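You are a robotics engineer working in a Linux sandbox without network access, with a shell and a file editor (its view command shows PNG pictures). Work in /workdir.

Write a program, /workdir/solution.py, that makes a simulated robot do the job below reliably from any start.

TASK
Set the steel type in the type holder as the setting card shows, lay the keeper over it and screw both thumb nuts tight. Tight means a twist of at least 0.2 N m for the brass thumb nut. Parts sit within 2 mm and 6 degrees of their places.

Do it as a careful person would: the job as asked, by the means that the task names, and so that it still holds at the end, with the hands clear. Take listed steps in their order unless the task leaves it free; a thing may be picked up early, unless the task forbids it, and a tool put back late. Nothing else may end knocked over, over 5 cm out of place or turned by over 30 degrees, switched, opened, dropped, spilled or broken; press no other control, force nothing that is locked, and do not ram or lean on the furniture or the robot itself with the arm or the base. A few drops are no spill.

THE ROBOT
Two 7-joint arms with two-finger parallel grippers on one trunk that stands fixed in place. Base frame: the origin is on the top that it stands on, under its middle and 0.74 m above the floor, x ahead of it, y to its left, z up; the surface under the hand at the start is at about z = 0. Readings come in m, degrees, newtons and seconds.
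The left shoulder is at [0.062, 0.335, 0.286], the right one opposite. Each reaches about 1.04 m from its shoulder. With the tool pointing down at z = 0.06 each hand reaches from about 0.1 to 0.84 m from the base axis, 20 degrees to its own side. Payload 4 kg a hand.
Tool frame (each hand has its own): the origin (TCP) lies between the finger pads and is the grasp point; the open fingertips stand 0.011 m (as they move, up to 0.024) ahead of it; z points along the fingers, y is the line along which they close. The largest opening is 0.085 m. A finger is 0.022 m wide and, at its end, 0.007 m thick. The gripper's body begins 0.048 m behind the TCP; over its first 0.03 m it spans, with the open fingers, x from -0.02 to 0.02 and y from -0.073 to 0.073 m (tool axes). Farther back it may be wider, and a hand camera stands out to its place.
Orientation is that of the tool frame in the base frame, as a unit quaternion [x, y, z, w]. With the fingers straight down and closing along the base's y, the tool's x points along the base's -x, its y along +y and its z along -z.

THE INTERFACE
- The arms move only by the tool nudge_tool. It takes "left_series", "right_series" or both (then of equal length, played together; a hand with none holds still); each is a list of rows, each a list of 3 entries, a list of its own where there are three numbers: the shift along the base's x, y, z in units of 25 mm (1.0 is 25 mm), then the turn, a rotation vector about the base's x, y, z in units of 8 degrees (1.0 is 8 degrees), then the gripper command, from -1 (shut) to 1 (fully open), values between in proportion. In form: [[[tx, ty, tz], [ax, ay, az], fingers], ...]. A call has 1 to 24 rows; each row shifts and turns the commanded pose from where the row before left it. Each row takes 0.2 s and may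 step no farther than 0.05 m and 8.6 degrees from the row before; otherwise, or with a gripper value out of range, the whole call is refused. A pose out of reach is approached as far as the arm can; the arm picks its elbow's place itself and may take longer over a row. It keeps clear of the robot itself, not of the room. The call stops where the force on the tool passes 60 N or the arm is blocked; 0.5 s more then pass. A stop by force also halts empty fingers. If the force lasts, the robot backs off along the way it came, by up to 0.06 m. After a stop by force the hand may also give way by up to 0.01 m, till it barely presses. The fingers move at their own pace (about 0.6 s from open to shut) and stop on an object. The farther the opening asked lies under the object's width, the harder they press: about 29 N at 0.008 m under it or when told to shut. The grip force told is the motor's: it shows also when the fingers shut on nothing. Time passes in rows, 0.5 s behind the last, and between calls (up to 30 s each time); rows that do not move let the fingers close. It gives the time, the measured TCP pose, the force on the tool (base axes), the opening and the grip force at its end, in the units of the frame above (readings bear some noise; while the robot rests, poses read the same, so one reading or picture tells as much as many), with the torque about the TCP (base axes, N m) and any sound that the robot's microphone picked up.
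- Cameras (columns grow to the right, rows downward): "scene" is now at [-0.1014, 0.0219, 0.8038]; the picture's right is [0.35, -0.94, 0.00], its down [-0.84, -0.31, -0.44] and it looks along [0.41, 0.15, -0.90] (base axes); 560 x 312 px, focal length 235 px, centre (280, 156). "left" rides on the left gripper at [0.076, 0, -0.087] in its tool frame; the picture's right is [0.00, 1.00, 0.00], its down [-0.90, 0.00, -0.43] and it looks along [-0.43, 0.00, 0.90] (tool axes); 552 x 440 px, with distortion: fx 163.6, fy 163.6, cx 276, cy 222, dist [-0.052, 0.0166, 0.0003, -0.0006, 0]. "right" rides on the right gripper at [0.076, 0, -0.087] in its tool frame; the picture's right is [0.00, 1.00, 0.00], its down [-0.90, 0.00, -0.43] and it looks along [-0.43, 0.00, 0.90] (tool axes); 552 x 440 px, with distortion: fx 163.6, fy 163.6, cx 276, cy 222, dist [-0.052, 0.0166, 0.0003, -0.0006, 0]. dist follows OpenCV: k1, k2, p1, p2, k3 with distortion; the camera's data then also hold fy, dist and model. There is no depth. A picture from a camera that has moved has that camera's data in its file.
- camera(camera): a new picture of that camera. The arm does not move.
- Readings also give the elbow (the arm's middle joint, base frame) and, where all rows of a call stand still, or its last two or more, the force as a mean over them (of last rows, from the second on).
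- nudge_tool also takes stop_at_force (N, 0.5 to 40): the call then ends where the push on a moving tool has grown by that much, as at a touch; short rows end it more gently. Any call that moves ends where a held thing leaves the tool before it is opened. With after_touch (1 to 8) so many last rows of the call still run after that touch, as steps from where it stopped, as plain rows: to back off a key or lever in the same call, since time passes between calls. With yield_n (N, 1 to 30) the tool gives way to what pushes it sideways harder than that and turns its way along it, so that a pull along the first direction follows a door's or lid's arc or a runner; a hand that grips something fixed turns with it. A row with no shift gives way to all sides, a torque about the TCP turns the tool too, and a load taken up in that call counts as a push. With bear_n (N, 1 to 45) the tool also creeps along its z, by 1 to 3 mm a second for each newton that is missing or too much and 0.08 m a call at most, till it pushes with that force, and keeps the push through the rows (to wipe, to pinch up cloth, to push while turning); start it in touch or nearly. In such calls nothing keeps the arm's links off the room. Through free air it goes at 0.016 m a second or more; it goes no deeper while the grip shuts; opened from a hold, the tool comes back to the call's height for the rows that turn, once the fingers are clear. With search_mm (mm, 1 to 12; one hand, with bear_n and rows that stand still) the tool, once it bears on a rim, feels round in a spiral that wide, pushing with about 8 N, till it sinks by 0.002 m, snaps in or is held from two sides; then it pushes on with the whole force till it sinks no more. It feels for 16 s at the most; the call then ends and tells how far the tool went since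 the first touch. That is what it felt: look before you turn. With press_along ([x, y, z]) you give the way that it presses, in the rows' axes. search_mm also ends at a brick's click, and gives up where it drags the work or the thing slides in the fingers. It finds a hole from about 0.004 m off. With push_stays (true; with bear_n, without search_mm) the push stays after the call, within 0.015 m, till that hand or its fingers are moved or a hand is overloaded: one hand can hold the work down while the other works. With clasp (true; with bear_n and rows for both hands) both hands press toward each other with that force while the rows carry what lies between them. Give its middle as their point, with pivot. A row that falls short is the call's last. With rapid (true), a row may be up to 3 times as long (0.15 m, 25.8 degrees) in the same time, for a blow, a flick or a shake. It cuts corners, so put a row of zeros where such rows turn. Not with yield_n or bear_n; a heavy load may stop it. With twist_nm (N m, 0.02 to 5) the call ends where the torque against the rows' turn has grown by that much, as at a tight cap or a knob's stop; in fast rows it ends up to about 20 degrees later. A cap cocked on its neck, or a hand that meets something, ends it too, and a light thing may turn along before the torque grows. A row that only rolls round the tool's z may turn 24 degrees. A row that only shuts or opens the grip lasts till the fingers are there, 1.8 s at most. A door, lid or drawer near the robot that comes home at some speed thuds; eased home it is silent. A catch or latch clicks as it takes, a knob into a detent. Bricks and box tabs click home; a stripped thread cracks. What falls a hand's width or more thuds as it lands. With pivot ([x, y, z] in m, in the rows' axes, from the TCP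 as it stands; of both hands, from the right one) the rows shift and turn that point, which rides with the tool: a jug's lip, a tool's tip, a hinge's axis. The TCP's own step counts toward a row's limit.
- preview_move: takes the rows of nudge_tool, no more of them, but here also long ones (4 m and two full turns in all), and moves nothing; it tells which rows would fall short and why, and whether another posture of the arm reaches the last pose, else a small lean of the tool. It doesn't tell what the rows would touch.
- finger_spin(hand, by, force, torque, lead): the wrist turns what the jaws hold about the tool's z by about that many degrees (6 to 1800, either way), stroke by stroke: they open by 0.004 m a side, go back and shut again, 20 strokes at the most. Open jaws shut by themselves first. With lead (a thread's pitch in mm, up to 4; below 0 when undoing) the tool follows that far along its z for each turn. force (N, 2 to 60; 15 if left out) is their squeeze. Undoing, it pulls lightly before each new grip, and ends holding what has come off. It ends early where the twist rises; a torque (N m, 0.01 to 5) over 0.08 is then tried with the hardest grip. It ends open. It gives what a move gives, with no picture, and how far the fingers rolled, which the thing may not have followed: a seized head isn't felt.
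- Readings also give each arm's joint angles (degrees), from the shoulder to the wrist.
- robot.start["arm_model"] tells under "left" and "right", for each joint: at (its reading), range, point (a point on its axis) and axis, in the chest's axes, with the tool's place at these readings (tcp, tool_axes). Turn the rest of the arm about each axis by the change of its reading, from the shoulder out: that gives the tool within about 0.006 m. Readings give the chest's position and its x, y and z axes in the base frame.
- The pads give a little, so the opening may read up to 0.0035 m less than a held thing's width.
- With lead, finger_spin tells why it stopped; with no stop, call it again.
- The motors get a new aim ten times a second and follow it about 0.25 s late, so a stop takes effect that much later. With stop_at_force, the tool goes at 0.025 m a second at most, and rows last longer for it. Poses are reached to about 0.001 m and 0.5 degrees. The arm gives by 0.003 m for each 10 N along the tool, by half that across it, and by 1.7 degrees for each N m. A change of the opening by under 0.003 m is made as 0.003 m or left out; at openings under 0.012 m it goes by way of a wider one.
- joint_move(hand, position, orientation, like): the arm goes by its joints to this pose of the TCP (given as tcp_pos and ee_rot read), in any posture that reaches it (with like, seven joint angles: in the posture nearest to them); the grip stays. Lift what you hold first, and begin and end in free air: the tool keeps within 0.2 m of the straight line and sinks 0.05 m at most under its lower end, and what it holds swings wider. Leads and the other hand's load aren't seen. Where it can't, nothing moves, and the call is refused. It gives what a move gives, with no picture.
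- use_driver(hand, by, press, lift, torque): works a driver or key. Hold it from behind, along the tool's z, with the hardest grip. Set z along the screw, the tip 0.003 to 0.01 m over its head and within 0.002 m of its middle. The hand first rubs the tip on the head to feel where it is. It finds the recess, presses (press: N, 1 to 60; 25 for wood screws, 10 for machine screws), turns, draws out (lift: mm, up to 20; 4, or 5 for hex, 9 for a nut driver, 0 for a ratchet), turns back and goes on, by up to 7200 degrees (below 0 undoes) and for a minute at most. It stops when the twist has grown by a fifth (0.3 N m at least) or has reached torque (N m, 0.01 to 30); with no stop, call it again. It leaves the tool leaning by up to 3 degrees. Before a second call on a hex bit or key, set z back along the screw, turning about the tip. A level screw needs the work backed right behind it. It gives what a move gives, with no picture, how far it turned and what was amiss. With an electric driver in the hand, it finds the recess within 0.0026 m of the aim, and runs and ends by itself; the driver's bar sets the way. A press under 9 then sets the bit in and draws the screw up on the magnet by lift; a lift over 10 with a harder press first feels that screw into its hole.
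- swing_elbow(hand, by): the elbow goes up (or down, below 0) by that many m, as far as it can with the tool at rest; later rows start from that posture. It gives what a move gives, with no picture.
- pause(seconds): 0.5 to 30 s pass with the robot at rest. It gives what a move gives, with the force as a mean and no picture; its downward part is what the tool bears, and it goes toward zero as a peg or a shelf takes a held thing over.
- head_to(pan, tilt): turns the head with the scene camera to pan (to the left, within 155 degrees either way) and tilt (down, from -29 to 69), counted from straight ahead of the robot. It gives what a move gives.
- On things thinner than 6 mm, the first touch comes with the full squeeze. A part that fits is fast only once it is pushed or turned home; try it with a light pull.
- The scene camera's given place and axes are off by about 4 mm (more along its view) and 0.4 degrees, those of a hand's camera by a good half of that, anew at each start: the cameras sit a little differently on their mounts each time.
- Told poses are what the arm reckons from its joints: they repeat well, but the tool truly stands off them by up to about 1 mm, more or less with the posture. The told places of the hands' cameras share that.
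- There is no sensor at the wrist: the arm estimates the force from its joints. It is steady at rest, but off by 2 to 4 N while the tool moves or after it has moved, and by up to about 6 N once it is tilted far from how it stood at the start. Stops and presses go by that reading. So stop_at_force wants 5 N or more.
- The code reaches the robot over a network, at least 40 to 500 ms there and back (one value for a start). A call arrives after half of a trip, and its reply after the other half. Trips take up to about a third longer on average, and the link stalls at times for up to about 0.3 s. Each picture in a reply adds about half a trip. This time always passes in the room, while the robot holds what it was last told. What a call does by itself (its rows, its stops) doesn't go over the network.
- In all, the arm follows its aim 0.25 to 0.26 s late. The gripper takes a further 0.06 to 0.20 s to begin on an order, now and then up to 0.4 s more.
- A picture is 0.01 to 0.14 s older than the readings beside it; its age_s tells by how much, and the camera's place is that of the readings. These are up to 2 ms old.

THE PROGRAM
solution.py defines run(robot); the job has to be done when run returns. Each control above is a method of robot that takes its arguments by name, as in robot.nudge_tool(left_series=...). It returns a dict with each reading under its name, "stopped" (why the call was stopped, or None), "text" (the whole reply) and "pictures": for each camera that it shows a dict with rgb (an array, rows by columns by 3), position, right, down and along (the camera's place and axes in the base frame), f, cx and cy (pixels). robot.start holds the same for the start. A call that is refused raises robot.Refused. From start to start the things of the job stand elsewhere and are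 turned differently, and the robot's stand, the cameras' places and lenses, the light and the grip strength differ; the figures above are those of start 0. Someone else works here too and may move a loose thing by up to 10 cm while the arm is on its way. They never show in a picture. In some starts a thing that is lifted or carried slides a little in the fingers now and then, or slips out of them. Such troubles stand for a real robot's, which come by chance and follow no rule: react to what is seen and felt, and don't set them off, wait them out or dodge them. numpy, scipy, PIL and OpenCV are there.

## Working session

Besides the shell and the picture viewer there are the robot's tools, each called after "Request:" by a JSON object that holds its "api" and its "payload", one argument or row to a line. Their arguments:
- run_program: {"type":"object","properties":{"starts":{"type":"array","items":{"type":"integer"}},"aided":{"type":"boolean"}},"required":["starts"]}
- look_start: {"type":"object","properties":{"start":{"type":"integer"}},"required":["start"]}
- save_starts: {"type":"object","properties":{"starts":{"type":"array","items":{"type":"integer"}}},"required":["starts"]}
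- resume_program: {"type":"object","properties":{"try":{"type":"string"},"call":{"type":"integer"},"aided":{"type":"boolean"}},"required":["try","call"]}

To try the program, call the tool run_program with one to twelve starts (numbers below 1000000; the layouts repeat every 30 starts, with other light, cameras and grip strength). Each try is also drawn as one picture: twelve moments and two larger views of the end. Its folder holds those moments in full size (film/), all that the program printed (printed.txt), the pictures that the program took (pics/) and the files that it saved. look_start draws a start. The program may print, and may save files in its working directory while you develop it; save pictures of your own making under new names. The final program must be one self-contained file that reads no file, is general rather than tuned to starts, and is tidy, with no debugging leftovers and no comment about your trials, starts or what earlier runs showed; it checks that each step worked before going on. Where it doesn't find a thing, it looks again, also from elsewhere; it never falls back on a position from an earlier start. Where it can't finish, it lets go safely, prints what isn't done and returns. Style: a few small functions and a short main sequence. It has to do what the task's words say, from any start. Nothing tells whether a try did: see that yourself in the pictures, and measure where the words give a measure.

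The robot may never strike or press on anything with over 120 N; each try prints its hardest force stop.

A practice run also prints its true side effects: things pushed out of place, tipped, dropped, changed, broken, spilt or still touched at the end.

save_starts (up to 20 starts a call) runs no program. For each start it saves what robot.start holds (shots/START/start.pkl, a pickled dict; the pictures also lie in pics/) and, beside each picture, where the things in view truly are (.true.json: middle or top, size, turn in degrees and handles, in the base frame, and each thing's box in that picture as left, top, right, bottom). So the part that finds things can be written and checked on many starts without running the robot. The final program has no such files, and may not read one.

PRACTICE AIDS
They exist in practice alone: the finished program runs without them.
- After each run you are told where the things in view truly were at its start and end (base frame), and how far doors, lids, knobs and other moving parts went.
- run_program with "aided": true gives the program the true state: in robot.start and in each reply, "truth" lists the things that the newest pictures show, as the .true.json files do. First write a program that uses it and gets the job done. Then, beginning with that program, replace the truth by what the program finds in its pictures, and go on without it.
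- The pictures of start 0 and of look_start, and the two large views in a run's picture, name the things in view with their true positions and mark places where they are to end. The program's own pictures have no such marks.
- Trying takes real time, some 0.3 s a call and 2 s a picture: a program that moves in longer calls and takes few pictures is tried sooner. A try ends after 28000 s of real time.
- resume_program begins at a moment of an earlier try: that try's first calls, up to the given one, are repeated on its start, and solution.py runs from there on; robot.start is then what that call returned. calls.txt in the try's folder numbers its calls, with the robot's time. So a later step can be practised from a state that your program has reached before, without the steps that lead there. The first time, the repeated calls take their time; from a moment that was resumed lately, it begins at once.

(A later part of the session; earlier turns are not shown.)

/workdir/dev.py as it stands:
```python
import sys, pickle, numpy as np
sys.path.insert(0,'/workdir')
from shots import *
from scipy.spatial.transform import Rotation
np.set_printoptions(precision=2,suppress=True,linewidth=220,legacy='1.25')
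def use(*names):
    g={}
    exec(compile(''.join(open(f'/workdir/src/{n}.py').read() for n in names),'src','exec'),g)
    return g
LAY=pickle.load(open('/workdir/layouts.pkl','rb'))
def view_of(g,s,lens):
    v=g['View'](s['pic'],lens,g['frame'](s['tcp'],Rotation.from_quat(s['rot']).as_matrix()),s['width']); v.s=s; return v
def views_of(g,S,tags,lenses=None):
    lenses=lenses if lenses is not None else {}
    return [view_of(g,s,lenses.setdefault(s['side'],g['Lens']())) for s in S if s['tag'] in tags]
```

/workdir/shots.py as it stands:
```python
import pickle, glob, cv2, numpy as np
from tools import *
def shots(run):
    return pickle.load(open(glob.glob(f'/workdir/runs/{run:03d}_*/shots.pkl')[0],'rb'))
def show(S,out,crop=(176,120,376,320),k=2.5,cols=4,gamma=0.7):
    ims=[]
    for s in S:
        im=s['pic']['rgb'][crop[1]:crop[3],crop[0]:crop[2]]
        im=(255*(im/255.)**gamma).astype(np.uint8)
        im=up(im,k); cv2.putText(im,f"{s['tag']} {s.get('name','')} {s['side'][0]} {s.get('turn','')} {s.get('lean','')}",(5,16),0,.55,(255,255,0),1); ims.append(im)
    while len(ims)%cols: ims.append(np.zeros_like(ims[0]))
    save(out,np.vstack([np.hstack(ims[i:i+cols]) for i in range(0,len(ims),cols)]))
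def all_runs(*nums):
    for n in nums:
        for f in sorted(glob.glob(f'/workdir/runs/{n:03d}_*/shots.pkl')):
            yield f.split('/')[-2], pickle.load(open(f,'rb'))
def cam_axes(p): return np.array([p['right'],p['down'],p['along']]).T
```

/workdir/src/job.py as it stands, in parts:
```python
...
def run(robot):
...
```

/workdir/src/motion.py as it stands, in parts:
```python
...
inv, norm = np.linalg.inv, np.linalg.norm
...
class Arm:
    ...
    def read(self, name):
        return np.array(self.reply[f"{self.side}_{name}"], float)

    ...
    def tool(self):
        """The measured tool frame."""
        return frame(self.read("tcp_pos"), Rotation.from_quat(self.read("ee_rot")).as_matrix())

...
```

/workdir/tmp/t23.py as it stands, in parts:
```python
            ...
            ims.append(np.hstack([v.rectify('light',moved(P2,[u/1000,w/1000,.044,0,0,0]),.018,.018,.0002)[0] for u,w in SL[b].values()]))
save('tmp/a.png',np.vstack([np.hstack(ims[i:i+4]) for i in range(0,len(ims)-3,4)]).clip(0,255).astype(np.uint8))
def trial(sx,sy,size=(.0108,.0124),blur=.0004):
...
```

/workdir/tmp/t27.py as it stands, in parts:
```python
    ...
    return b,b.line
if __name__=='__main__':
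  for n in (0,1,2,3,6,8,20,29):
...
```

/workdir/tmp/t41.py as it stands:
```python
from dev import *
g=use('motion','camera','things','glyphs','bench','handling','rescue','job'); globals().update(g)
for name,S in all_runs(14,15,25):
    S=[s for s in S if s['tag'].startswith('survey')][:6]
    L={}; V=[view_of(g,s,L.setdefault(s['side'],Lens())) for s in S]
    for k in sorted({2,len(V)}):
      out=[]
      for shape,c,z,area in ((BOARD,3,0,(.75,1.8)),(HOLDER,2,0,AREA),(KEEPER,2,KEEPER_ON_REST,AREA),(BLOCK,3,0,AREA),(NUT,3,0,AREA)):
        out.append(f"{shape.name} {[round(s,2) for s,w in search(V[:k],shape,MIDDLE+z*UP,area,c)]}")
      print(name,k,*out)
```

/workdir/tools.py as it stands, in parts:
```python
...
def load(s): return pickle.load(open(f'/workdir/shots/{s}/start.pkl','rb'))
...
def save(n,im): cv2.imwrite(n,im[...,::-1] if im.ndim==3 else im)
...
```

```bash
cd /workdir && sed -n '1,12p;88,96p' runs/025_start11/log.txt | cut -c1-230; echo ...; sed -n '140,163p' runs/025_start11/log.txt | cut -c1-200;  echo ...; sed -n '234,239p' runs/025_start11/log.txt | cut -c1-200; echo; tail -22 runs/025_start11/log.txt | cut -c1-170
```

```text
[63s 41] stock True [('holder', [246.0, 234.0], -90), ('keeper', [326.0, 214.0], -81), ('type block', [210.0, -30.0], -108), ('type block', [234.0, 518.0], -105), ('nut', [326.0, 26.0], 0), ('nut', [290.0, 390.0], 0)] ('card', [43
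[95s 66]      align calibrate 0.99 [4.5, -0.3, 0.0] [ 0.    0.   -0.21]
[95s 66]      align calibrate 0.99 [0.0, 0.0, 0.0] [ 0.  0. -0.]
[95s 66] calibrated right [0.45 0.51 1.5  0.09 0.14 0.03 0.26] type holder err [0.7, -0.5] yaw -0.2 tilt 0 shot 8
[105s 72]      align read_glyphs 1.0 [0.4, 1.9, 4.0] [-1.52 -0.03  0.04]
[105s 72] read_glyphs True shot 8
[110s 76]      align find_again 1.0 [1.3, 0.6, 0.0] [ 0.   0.  -0.4]
[110s 76] find_again type block True type block err [0.6, -1.0, -0.5] yaw -0.4 tilt 0 shot 9
[160s 113]      align calibrate 0.99 [-1.0, 0.5, 0.0] [0.   0.   0.27]
[160s 113]      align calibrate 0.99 [-0.0, 0.0, 0.0] [0. 0. 0.]
[160s 113] calibrated left [ 0.67 -1.67  2.67 -0.01  0.24 -0.24  0.65] type holder err [1.3, 0.5] yaw 0.1 tilt 0 shot 16
[170s 123]      align find_again 1.0 [0.3, 0.3, 0.0] [0.   0.   2.01]
[397s 331]   aim shot 39 change [-0.4, 0.5, -0.8] [-0.54 -0.82 -0.  ] | held figure five type err [0.6, -0.5, 1.3] yaw -0.4 tilt 8 | base type holder err [1.1, -0.5] yaw -0.3 tilt 0 z 0.0
[406s 342]     # 283 nudge_tool STOP stopped in row 7 (right hand): the force on the tool changed by as much as was asked; the commanded pose now l
[407s 343]   felt to 17.2 F [-1.3 -2.1  5.1]
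[412s 348]      glyph check_type 0.95 [0.0, -0.4] figure five type err [0.8, -0.5, 0.0] yaw 0.7 tilt 0
[413s 349]     preview: right hand would fall short: row 4 (row 4: the arm would meet the other arm; short by 0.026 m and 0.0 degrees; another posture of the arm reaches the last pose)
[427s 359] == call 294 type ('left', 'pick', array([  0.21,   0.51,   0.06, 164.01, -24.  ]), 'goal', [246.1, 221.5, 8.0], 'cost', 46, 'of', 10, 'q', [-33, 21, -6, 129, 24, 50, 24])
[429s 361]      glyph confirm 0.62 [0.0, 0.2] 
[429s 361]   confirm None shot 41
[429s 361] TROUBLE the type is no longer where it was call 297
...
[572s 483]      glyph confirm 0.74 [-0.2, -0.4] 
[572s 483]   confirm ([-0.3, 0.3, -0.0], 'dash type err [1.5, 0.3, 0.0] yaw 0.1 tilt 0') shot 55
[578s 488]   picked w 0.012
[587s 499]      align take_aim 0.98 [-0.4, -0.2, 0.2] [ 0.  0. -0.]
[587s 499]      glyph see_held_type 0.31 [-3.2, -5.4] 
[587s 499]      foot 1.0 [0.2, 0.0, 1.0]
[587s 499]      glyph see_held_type 0.35 [-0.8, 0.2] 
[587s 499]      foot 0.99 [0.2, -0.0, 1.2]
[593s 508]      align take_aim 1.0 [-0.2, -0.4, -0.2] [0.   0.   0.04]
[593s 508]      glyph see_held_type 0.33 [-3.2, -5.8] 
[593s 508]      foot 0.99 [0.0, -0.0, 1.4]
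[593s 508]      glyph see_held_type 0.3 [-3.4, -6.0] 
[593s 508]      foot 1.0 [0.0, -0.0, 1.6]
[600s 517]      align take_aim 0.99 [-0.7, -0.4, -0.5] [0.   0.   0.03]
[600s 517]      glyph see_held_type 0.28 [-1.4, -1.0] 
[600s 517]      foot 0.97 [-0.2, 0.0, 2.0]
[600s 517]      glyph see_held_type 0.3 [1.8, -6.2] 
[600s 517]      foot 0.94 [-0.2, 0.0, 1.8]
[606s 525]      align take_aim 1.0 [-0.3, -0.3, 0.1] [ 0.    0.   -0.03]
[606s 525]      glyph see_held_type 0.4 [-0.2, 0.6] 
[606s 525]      foot 1.0 [1.0, -0.0, 0.6]
[606s 525]      glyph see_held_type 0.36 [-0.6, 1.2] 
[606s 525]      foot 1.0 [0.8, 0.0, 0.8]
[606s 525] TROUBLE the type in the hand and the holder cannot be made out call 429
...
[806s 747] find_again keeper True type keeper err [0.7, -0.6, 0.3] yaw -0.4 tilt 0 shot 82
[806s 747]   seated False [13.5, 83.2, 18.0] 0.0 type keeper err [0.7, -0.6, 0.3] yaw -0.4 tilt 0 type holder err [0.4, -0.2] yaw -0.0 tilt 0
[810s 750] == call 591 keeper ('right', 'pick', array([  0.33,   0.22,   0.04, -80.4 ,  -0.  ]), 'goal', [245.4, 228.8, 36.3], 'cost', 0, 'of', 4, 'q', [49, 55, -34, 64, 29, 69, 18])
[813s 753]      align confirm 0.6 [-0.5, 0.5, 0.0] [0.   0.   0.12]
[813s 753]   confirm None shot 83
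[813s 753] TROUBLE the keeper is no longer where it was call 594

[1627s 1611] find_again holder True type holder err [1.1, -0.2] yaw 0.0 tilt 0 shot 132
[1632s 1616]      align find_again 0.0 [0.0, 0.0, 0.0] [0. 0. 0.]
[1632s 1616]      align find_again 0.31 [2.3, 3.3, 0.0] [ 0.  0. -0.]
[1632s 1616] find_again nut False brass thumb nut err [-1.0, -12.0, 12.2] yaw 30.9 tilt 0 shot 133
[1652s 1633]      align find_again 0.0 [0.0, 0.0, 0.0] [0. 0. 0.]
[1652s 1633] find_again nut False brass thumb nut err [-1.0, -12.0, 12.2] yaw 30.9 tilt 0 shot 134
[1666s 1646] TROUBLE the right arm was stopped: None call 943
[1673s 1653]      align find_again 0.96 [-2.8, -0.1, 0.0] [ 0.    0.   -0.98]
[1673s 1653] find_again holder True type holder err [1.0, -0.4] yaw 0.0 tilt 0 shot 135
[1678s 1659]      align find_again 0.24 [-1.3, 1.8, 0.0] [ 0.  0. -0.]
[1678s 1659]      align find_again 0.0 [0.0, 0.0, 0.0] [0. 0. 0.]
[1678s 1659] find_again nut False brass thumb nut err [-1.0, -12.0, 12.2] yaw 30.9 tilt 0 shot 136
[1699s 1677]      align find_again 0.0 [0.0, 0.0, 0.0] [0. 0. 0.]
[1699s 1677] find_again nut False brass thumb nut err [-1.0, -12.0, 12.2] yaw 30.9 tilt 0 shot 137
[1719s 1695]      align find_again 0.24 [2.6, 1.3, 0.0] [ 0.  0. -0.]
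[1719s 1695] find_again nut False brass thumb nut err [-1.0, -12.0, 12.2] yaw 30.9 tilt 0 shot 138
[1724s 1700]      align find_again 0.39 [4.2, 1.9, 0.0] [ 0.  0. -0.]
[1724s 1700]      align find_again 0.0 [0.0, 0.0, 0.0] [0. 0. 0.]
[1724s 1700]      align find_again 0.31 [-0.8, -0.3, 0.0] [ 0.  0. -0.]
[1724s 1700] find_again nut False brass thumb nut err [-1.0, -12.0, 12.2] yaw 30.9 tilt 0 shot 139
[1724s 1700] TROUBLE the nut is not to be found call 973
[1736s 1712] end
```

```bash
cd /workdir && sed -i 's/^    L={}; V=/    if not S: continue\n    L={}; V=/; s/all_runs(14,15,25)/all_runs(25)/' tmp/t41.py && ./py tmp/t41.py; grep -n "TROUBLE\|STOP\|== call\|SEARCH\|felt\|spin\|resists\|LOOKED" runs/025_start11/log.txt | sed -n '/keeper is no longer/,$p' | cut -c1-215 | head -24; grep -n "aim shot\|TROUBLE the type in" runs/025_start5/log.txt runs/025_start18/log.txt | cut -c1-60 | tail -12; sed -n '30,43p;50,58p' runs/025_start5/log.txt | cut -c1-210;  sed -n '80,88p' runs/025_start18/log.txt | cut -c1-210
```

```text
025_start11 2 board [1.0, 1.0, 0.83] holder [0.91, 0.47] keeper [0.71, 0.52] type block [0.8, 0.71, 0.29] nut [0.93, 0.92, 0.49]
025_start17 2 board [1.0, 1.0, 0.61] holder [0.92, 0.46] keeper [0.82, 0.36] type block [0.84, 0.74, 0.28] nut [0.89, 0.88, 0.47]
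025_start18 2 board [0.99, 0.98, 0.79] holder [0.92, 0.45] keeper [0.77, 0.54] type block [0.77, 0.67, 0.27] nut [0.9, 0.88, 0.51]
025_start19 2 board [1.0, 0.99, 0.62] holder [0.89, 0.44] keeper [0.73, 0.33] type block [0.69, 0.6, 0.25] nut [0.92, 0.87, 0.49]
025_start19 6 board [1.0, 0.99, 0.82] holder [0.83, 0.42] keeper [0.68, 0.32] type block [0.7, 0.52, 0.25] nut [0.91, 0.82, 0.47]
025_start26 2 board [1.0, 0.99, 0.63] holder [0.89, 0.44] keeper [0.8, 0.44] type block [0.85, 0.79, 0.26] nut [0.97, 0.92, 0.48]
025_start3 2 board [0.99, 0.99, 0.74] holder [0.85, 0.46] keeper [0.78, 0.32] type block [0.79, 0.44, 0.27] nut [0.93, 0.88, 0.48]
025_start3 6 board [0.97, 0.97, 0.69] holder [0.8, 0.35] keeper [0.76, 0.33] type block [0.78, 0.47, 0.26] nut [0.92, 0.84, 0.47]
025_start5 2 board [0.99, 0.99, 0.57] holder [0.93, 0.45] keeper [0.75, 0.43] type block [0.79, 0.75, 0.28] nut [0.94, 0.94, 0.44]
025_start9 2 board [0.99, 0.99, 0.67] holder [0.88, 0.45] keeper [0.87, 0.31] type block [0.77, 0.75, 0.27] nut [0.94, 0.91, 0.48]
239:[813s 753] TROUBLE the keeper is no longer where it was call 594
250:[842s 778] LOOKED FOR keeper [329.8, 215.3, 17.8] tilt 0.0 type keeper err [1.8, -0.7, 0.3] yaw -0.4 tilt 0
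252:[846s 781] == call 621 keeper ('right', 'pick', array([  0.33,   0.22,   0.04, -80.39,  -0.  ]), 'goal', [245.5, 229.0, 36.3], 'cost', 0, 'of', 4, 'q', [48, 55, -35, 64, 30, 69, 18])
255:[848s 784] TROUBLE the keeper is no longer where it was call 624
262:[865s 799] LOOKED FOR keeper [328.9, 215.2, 17.8] tilt 0.0 type keeper err [0.9, -0.8, 0.3] yaw -0.4 tilt 0
264:[870s 802] == call 642 keeper ('right', 'pick', array([  0.33,   0.22,   0.04, -80.42,  -0.  ]), 'goal', [245.4, 229.0, 36.3], 'cost', 0, 'of', 4, 'q', [48, 55, -35, 64, 30, 69, 17])
267:[873s 805] TROUBLE the keeper is no longer where it was call 645
274:[890s 820] LOOKED FOR keeper [328.8, 215.6, 17.8] tilt 0.0 type keeper err [0.8, -0.4, 0.3] yaw -0.4 tilt 0
276:[895s 824] == call 663 keeper ('right', 'pick', array([  0.33,   0.22,   0.04, -80.44,  -0.  ]), 'goal', [245.4, 228.7, 36.3], 'cost', 0, 'of', 4, 'q', [48, 56, -35, 64, 30, 69, 18])
283:[919s 852]   felt to 35.7 F [-2.1 -0.8  2.2]
289:[941s 873] == call 702 nut None
290:[966s 901] == call 707 nut ('left', 'pick', array([   0.29,    0.39,    0.03, -160.  ,   -8.  ]), 'goal', [110.0, 60.0, 0.0], 'cost', 9, 'of', 3191, 'q', [-48, 23, -42, 132, 21, 41, -30])
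293:[969s 903] TROUBLE the nut is no longer where it was call 710
300:[1003s 932] LOOKED FOR nut [201.4, 406.1, 0.0] tilt 0.0 brass thumb nut err [1.4, 0.1, 0.0] yaw 58.0 tilt 0
301:[1003s 933] == call 731 nut None
303:[1034s 964] == call 739 nut ('right', 'pick', array([   0.2 ,    0.4 ,    0.03, -100.  ,    8.  ]), 'goal', [350.0, -60.0, 0.0], 'cost', 12, 'of', 1592, 'q', [74, 71, -32, 25, 31, 79, -7])
307:[1054s 986]     # 756 nudge_tool STOP stopped in row 7 (right hand): the force on the tool changed by as much as was asked; the commanded pose now l
308:[1055s 987]     # 757 nudge_tool STOP stopped in row 3 (right hand): the force on the tool changed by as much as was asked; the commanded pose now l
309:[1055s 987]   felt to -0.2 F [-1.3  2.3  2.6]
310:[1063s 994] == call 762 nut ('right', 'pick', array([  0.35,  -0.06,   0.03, -70.  ,  -0.  ]), 'goal', [245.4, 335.4, 53.4], 'cost', 1, 'of', 224, 'q', [9, 38, -50, 111, 39, 49, 30])
317:[1088s 1023]     # 785 nudge_tool STOP stopped in row 7 (right hand): the force on the tool changed by as much as was asked; the commanded pose now l
318:[1089s 1025]     # 786 nudge_tool STOP stopped in row 3 (right hand): the force on the tool changed by as much as was asked; the commanded pose now l
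319:[1089s 1025]   felt to 49.3 F [0.6 0.5 0.1]
320:[1153s 1107]     # 787 spin [244.8, 335.0, 74.3] 0.0416 ['fingers rolled: 970.0']
runs/025_start5/log.txt:21:[150s 111]   aim shot 13 change [
runs/025_start5/log.txt:37:[191s 150]   aim shot 17 change [
runs/025_start5/log.txt:71:[275s 245] TROUBLE the type in th
runs/025_start5/log.txt:102:[350s 321] TROUBLE the type in t
runs/025_start18/log.txt:25:[240s 171]   aim shot 19 change 
runs/025_start18/log.txt:42:[304s 227]   aim shot 23 change 
runs/025_start18/log.txt:58:[360s 275]   aim shot 27 change 
runs/025_start18/log.txt:74:[406s 315]   aim shot 31 change 
runs/025_start18/log.txt:101:[477s 388] TROUBLE the type in 
[175s 135]   confirm ([0.0, 0.0, 0.0], 'figure seven type err [-0.2, -0.9, -0.0] yaw 0.4 tilt 0') shot 15
[182s 141]   picked w 0.0168
[191s 150]      align take_aim 1.0 [-0.2, 0.1, 0.3] [0.   0.   0.02]
[191s 150]      glyph see_held_type 0.84 [-0.4, 0.6] 
[191s 150]      foot 0.93 [-0.0, 0.8, -0.8]
[191s 150]      glyph see_held_type 0.84 [-0.2, 0.4] 
[191s 150]      foot 0.91 [-0.0, 0.6, -0.0]
[191s 150]   aim shot 17 change [-0.2, 0.7, 0.5] [-0.29 -0.13 -0.  ] | held figure seven type err [0.4, -0.8, -0.5] yaw 0.1 tilt 3 | base type holder err [0.1, -0.2] yaw 0.0 tilt 0 z 0.3
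[200s 159]     # 123 nudge_tool STOP stopped in row 5 (right hand): the force on the tool changed by as much as was asked; the commanded pose now l
[202s 161]     # 124 nudge_tool STOP stopped in row 4 (right hand): the force on the tool changed by as much as was asked; the commanded pose now l
[202s 161]   felt to 21.2 F [1.1 0.4 1.9]
[220s 187]   SEARCHED to 8.0
[224s 193]      glyph check_type 0.48 [3.0, -3.0] figure seven type err [2.1, 0.8, 0.3] yaw -1.0 tilt 0
[224s 193] TROUBLE a piece of type does not stand in its pocket call 129
[249s 212]   picked w 0.0168
[255s 221]      align take_aim 0.97 [0.2, 0.0, -0.6] [ 0.    0.   -0.06]
[255s 221]      glyph see_held_type 0.95 [-0.8, -0.2] 
[255s 221]      foot 0.43 [0.0, 0.2, -0.6]
[255s 221]      glyph see_held_type 0.94 [-0.6, -0.2] 
[255s 221]      foot 0.36 [0.0, 0.0, -3.2]
[262s 228]      align take_aim 1.0 [0.3, 0.1, -0.3] [ 0.    0.   -0.06]
[262s 228]      glyph see_held_type 0.91 [-0.2, 0.0] 
[262s 228]      foot 0.34 [0.0, -0.6, -1.0]
[438s 344]   picked w 0.0168
[449s 356]      align take_aim 1.0 [0.1, -0.3, 0.3] [0.   0.   0.11]
[449s 356]      glyph see_held_type 0.93 [0.2, -0.2] 
[449s 356]      foot 0.72 [-0.0, 4.2, -3.0]
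[449s 356]      glyph see_held_type 0.96 [0.4, -0.6] 
[449s 356]      foot 0.73 [0.0, -3.4, 1.6]
[459s 367]      align take_aim 1.0 [-0.6, -0.3, 0.2] [0.   0.   0.04]
[459s 367]      glyph see_held_type 0.94 [0.2, -0.6] 
[459s 367]      foot 0.66 [-0.0, -4.6, 1.8]
```

```bash
cd /workdir && cat > tmp/v1.py <<'EOF'
from dev import *
import sys
def crops(items,out,k=2.6,box=(196,130,356,290),cols=3):
    ims=[]; cache={}
    for run,i,*b in items:
        S=cache.setdefault(run,None) or pickle.load(open(f'runs/{run}/shots.pkl','rb')); cache[run]=S
        x0,y0,x1,y1=b[0] if b else box
        im=S[i]['pic']['rgb'][y0:y1,x0:x1]; im=cv2.resize((255*(im/255.)**.7).astype(np.uint8),(int((box[2]-box[0])*k),int((box[3]-box[1])*k)),interpolation=cv2.INTER_CUBIC)
        cv2.putText(im,f"{run[-7:]} {i} {S[i]['tag'][:9]} {S[i]['pose'][3]:.0f} {S[i]['pose'][4]:.0f}",(5,16),0,.5,(255,255,0),1); ims.append(im)
    while len(ims)%cols: ims.append(np.zeros_like(ims[0]))
    save(out,np.vstack([np.hstack(ims[i:i+cols]) for i in range(0,len(ims),cols)]))
if __name__=='__main__':
    crops([('025_start11',41),('025_start11',56),('025_start11',83,(116,30,436,350)),('025_start18',34),('025_start18',35),('025_start5',21)],'tmp/a.png')
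EOF
./py tmp/v1.py; sed -n '76,80p' runs/025_start18/log.txt | cut -c1-200;  grep -n "TROUBLE\|STOP\|== call\|SEARCH\|felt\|spin\|resists\|LOOKED\|preview" runs/025_start11/log.txt | sed -n '/# 787 spin/,$p' | cut -c1-200 | head -22; sed -n '286,289p' runs/025_start11/log.txt | cut -c1-250
```

```text
[421s 330]      glyph check_type 0.92 [-0.4, 0.2] figure five type err [0.2, 0.0, -0.3] yaw -0.1 tilt 0
[426s 334] == call 234 type ('right', 'pick', array([  0.23,   0.49,   0.05, -96.22,  24.  ]), 'goal', [245.0, 237.6, 7.7], 'cost', 35, 'of', 12, 'q', [72, 72, -27, 24, 26, 62, 1])
[429s 337]      glyph confirm 0.93 [0.0, -0.0] 
[429s 337]   confirm ([0.0, 0.0, 0.0], 'figure two type err [-0.1, -0.1, -0.0] yaw -0.2 tilt 0') shot 33
[438s 344]   picked w 0.0168
320:[1153s 1107]     # 787 spin [244.8, 335.0, 74.3] 0.0416 ['fingers rolled: 970.0']
321:[1225s 1201]     # 788 spin [244.4, 335.8, 71.4] 0.0416 ['fingers rolled: 910.0']
322:[1285s 1275]     # 789 spin [243.7, 336.4, 70.0] 0.042 ['fingers rolled: 540.0']
323:[1321s 1323]     # 790 spin [244.5, 335.6, 69.7] 0.0424 ['fingers rolled: 319.0']
324:[1332s 1337]   resists False turned 67
325:[1386s 1402]     # 799 finger_spin STOP the grip shut on nothing
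326:[1386s 1402]     # 799 spin [243.8, 334.7, 81.4] 0.0 ['fingers rolled: 84.0']
328:[1388s 1406]     # 800 finger_spin STOP the jaws are shut, and hold nothing
329:[1388s 1406]     # 800 spin [243.9, 334.7, 81.4] 0.0 ['fingers rolled: 0.0']
330:[1388s 1406] TROUBLE a thumb nut does not come tight call 800
343:[1447s 1454] TROUBLE the nut is not to be found call 831
357:[1506s 1506] TROUBLE the nut is not to be found call 861
371:[1563s 1556] TROUBLE the nut is not to be found call 890
384:[1619s 1604] TROUBLE the nut is not to be found call 920
392:[1666s 1646] TROUBLE the right arm was stopped: None call 943
406:[1724s 1700] TROUBLE the nut is not to be found call 973
[934s 867]   seated True [-0.6, 0.2, 35.5] 0.0 type keeper err [0.7, -0.5, -0.6] yaw -0.3 tilt 0 type holder err [0.5, -0.2] yaw -0.0 tilt 0
[941s 873]      align find_again 1.0 [1.2, -0.8, 0.0] [ 0.  0. -0.]
[941s 873] find_again nut True brass thumb nut err [0.7, -0.3, 0.0] yaw 56.0 tilt 0 shot 102
[941s 873] == call 702 nut None
```

View /workdir/tmp/a.png

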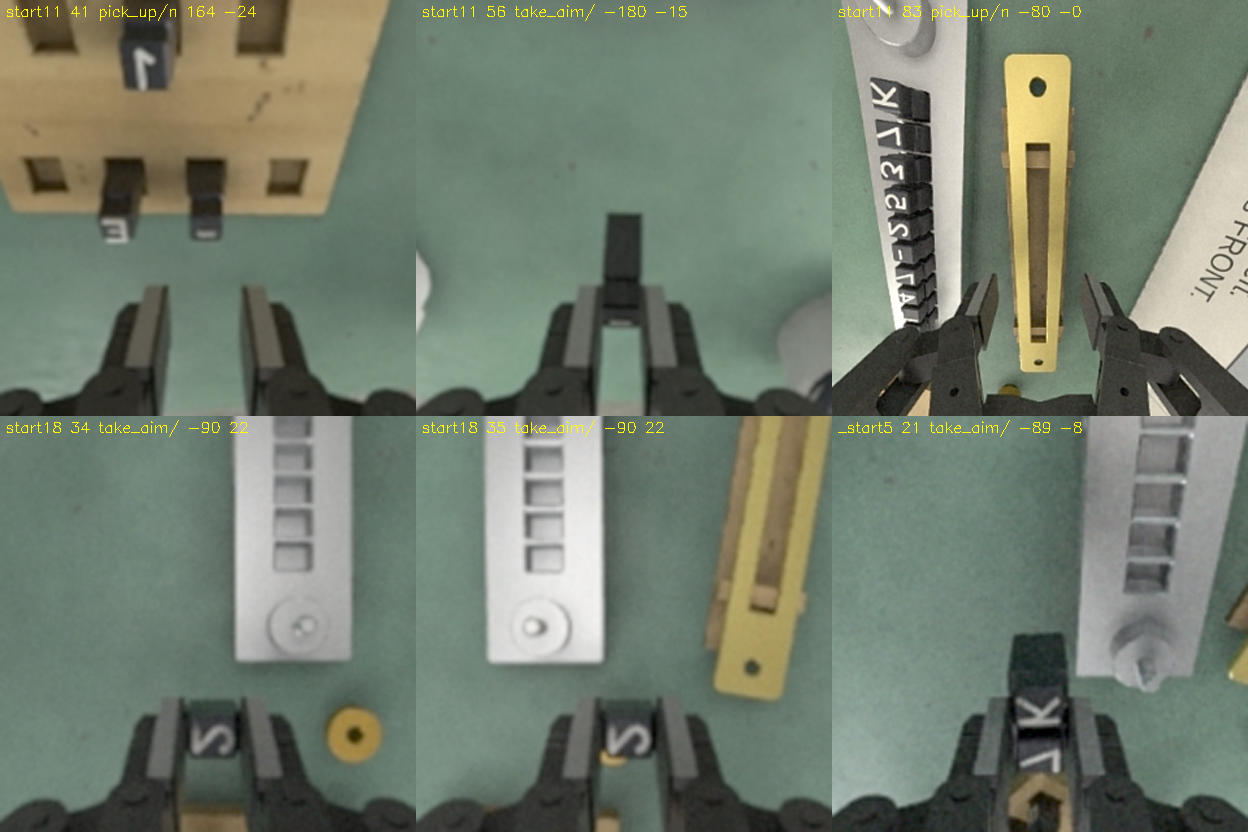

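```bash
cd /workdir && cat src/motion.py src/camera.py src/things.py > solution.py && cat >> solution.py <<'EOF'


def run(robot):
    np.set_printoptions(precision=3,suppress=True,linewidth=200)
    side='right'
    a=Arm(robot,side); log=open('log.txt','w')
    def P(*x): print(*x,file=log); log.flush()
    def st(tag):
        T=robot.camera(camera=side)['truth']
        t=min([t for t in T if t['name']=='brass thumb nut'],key=lambda t:norm(np.array(t['centre'])-a.tool[:3,3]))
        P(tag,a.pose,a.read('joint angles'),a.width,t['centre'],t['yaw'],[l for l in a.reply['text'].split('\n') if not l.startswith(('left_','right_','chest','head','clock'))])
    st('inserted')
    for by in (1800,1800,900,400):
        a.reply=robot.finger_spin(hand=side,by=by,force=15,torque=.25,lead=1.25); a.aim=a.tool; st(f'spin {by}')
        if a.reply['stopped']: break
    for by in (120,120):
        a.reply=robot.finger_spin(hand=side,by=by,force=40,torque=.25); a.aim=a.tool; st(f'hard {by}')
    for by in (-1800,-1800,-1800,-1800):
        a.reply=robot.finger_spin(hand=side,by=by,force=40,torque=.5,lead=-1.25); a.aim=a.tool; st(f'undo {by}')
        if a.width<.032: break
EOF
```

```text
(no output)
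```

Request:
{"api": "resume_program", "payload": {
  "try": "runs/025_start11",
  "call": 786,
  "aided": true
}}

```text
start 11: the program ran to its end; ended at 1538 s after 17 calls; force stops 0; side effects: ty nut1 is still touched; picture: runs/026_start11/film.png
truly, at the start (base frame, m): figure seven type middle [0.216, 0.573, 0.025], turned -106.0 degrees; dash type middle [0.198, 0.512, 0.025], turned -106.0 degrees; letter k type middle [0.189, 0.481, 0.025], turned -106.0 degrees; figure two type middle [0.269, 0.541, 0.025], turned -106.0 degrees; letter p type middle [0.251, 0.48, 0.025], turned -106.0 degrees; figure three type middle [0.187, -0.005, 0.025], turned -108.0 degrees; figure five type middle [0.177, -0.035, 0.025], turned -108.0 degrees; letter l type middle [0.167, -0.066, 0.025], turned -108.0 degrees; figure seven type middle [0.249, -0.008, 0.025], turned -108.0 degrees; figure four type middle [0.229, -0.069, 0.025], turned -108.0 degrees; type keeper middle [0.328, 0.216, 0.02], turned -80.0 degrees; brass thumb nut middle [0.289, 0.388, 0.008], turned -56.0 degrees; brass thumb nut middle [0.325, 0.03, 0.008], turned -107.0 degrees; setting card middle [0.527, 0.351, 0.133], turned -92.0 degrees; type holder leaflet middle [0.527, -0.122, 0.133], turned -96.0 degrees; figure one type middle [0.26, 0.51, 0.025], turned -106.0 degrees
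truly, at the end (base frame, m): figure seven type middle [0.245, 0.286, 0.027], turned -89.0 degrees; dash type middle [0.245, 0.222, 0.027], turned -90.0 degrees; letter k type middle [0.245, 0.301, 0.027], turned -90.0 degrees; figure two type middle [0.245, 0.238, 0.027], turned -90.0 degrees; letter p type middle [0.245, 0.158, 0.027], turned -89.0 degrees; figure three type middle [0.245, 0.27, 0.027], turned -91.0 degrees; figure five type middle [0.245, 0.253, 0.027], turned -91.0 degrees; letter l type middle [0.245, 0.174, 0.027], turned -90.0 degrees; figure seven type middle [0.245, 0.206, 0.027], turned -91.0 degrees; figure four type middle [0.245, 0.19, 0.027], turned -90.0 degrees; type keeper middle [0.245, 0.23, 0.039], turned -90.0 degrees; brass thumb nut middle [0.245, 0.336, 0.062], turned 11.0 degrees; brass thumb nut middle [0.325, 0.03, 0.008], turned -107.0 degrees; type holder middle [0.245, 0.23, 0.027], turned -90.0 degrees; keeper rest middle [0.328, 0.216, 0.009], turned -80.0 degrees; figure one type middle [0.26, 0.51, 0.025], turned -106.0 degrees
```

```bash
cd /workdir && cat runs/026_start11/log.txt | cut -c1-420
```

```text
inserted [ 0.244  0.335  0.077 -9.87  -0.209] [ 62.3  73.1 -54.1  36.3  51.3  84.2  79. ] 0.028 [0.245, 0.336, 0.057] -87.0 ["right joints allow a turn about the tool's z of: [270.0, -100.0]", "stopped in row 3 (right hand): the force on the tool changed by as much as was asked; the commanded pose now lies on the row's line, as far along as the tool got"]
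spin 1800 [  0.244   0.336   0.075 100.301   0.044] [  78.4   65.9   13.3   38.   -12.1   76.7 -149.7] 0.0416 [0.244, 0.336, 0.053] 24.0 ['fingers rolled: 970.0', 'strokes: 6']
spin 1800 [ 0.245  0.335  0.071 90.648  0.079] [  78.9   66.7   17.1   37.3  -16.4   77.8 -157.6] 0.0416 [0.245, 0.336, 0.05] -165.0 ['fingers rolled: 910.0', 'strokes: 6']
spin 900 [ 0.245  0.336  0.07  -7.567 -0.122] [ 69.9  67.6 -17.1  36.7  16.3  77.3  92.1] 0.0416 [0.245, 0.336, 0.049] -93.0 ['fingers rolled: 432.0', 'strokes: 7', 'stopped: the twist at the wrist rose to the torque asked for']
hard 120 [  0.244   0.336   0.07  -30.269  -0.111] [ 70.8  67.2 -13.6  37.   13.   76.8  70.5] 0.042 [0.245, 0.336, 0.049] -94.0 ['fingers rolled: 21.0', 'strokes: 2', 'stopped: the twist at the wrist rose to the torque asked for']
hard 120 [  0.244   0.337   0.07  -53.745  -0.05 ] [71.8 67.  -9.9 36.9  9.6 76.6 48.3] 0.0428 [0.245, 0.336, 0.049] -94.0 ['fingers rolled: 21.0', 'strokes: 2', 'stopped: the twist at the wrist rose to the torque asked for']
undo -1800 [ 0.245  0.336  0.072 56.206 -0.014] [ 66.2  69.1 -31.1  36.7  29.   78.8 151.8] 0.0416 [0.245, 0.336, 0.052] 9.0 ['fingers rolled: -830.0', 'strokes: 6']
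undo -1800 [ 0.245  0.336  0.075 66.331  0.509] [ 66.7  69.7 -31.5  34.7  29.5  80.6 162.1] 0.0416 [0.245, 0.336, 0.055] 20.0 ['fingers rolled: -730.0', 'strokes: 5']
undo -1800 [ 0.246  0.336  0.082 56.463  0.217] [ 67.5  68.9 -29.2  34.3  27.8  81.1 152.8] 0.0276 [0.245, 0.336, 0.062] 11.0 ['fingers rolled: -710.0', 'strokes: 5', 'stopped: it has come off its thread and is still held']
```

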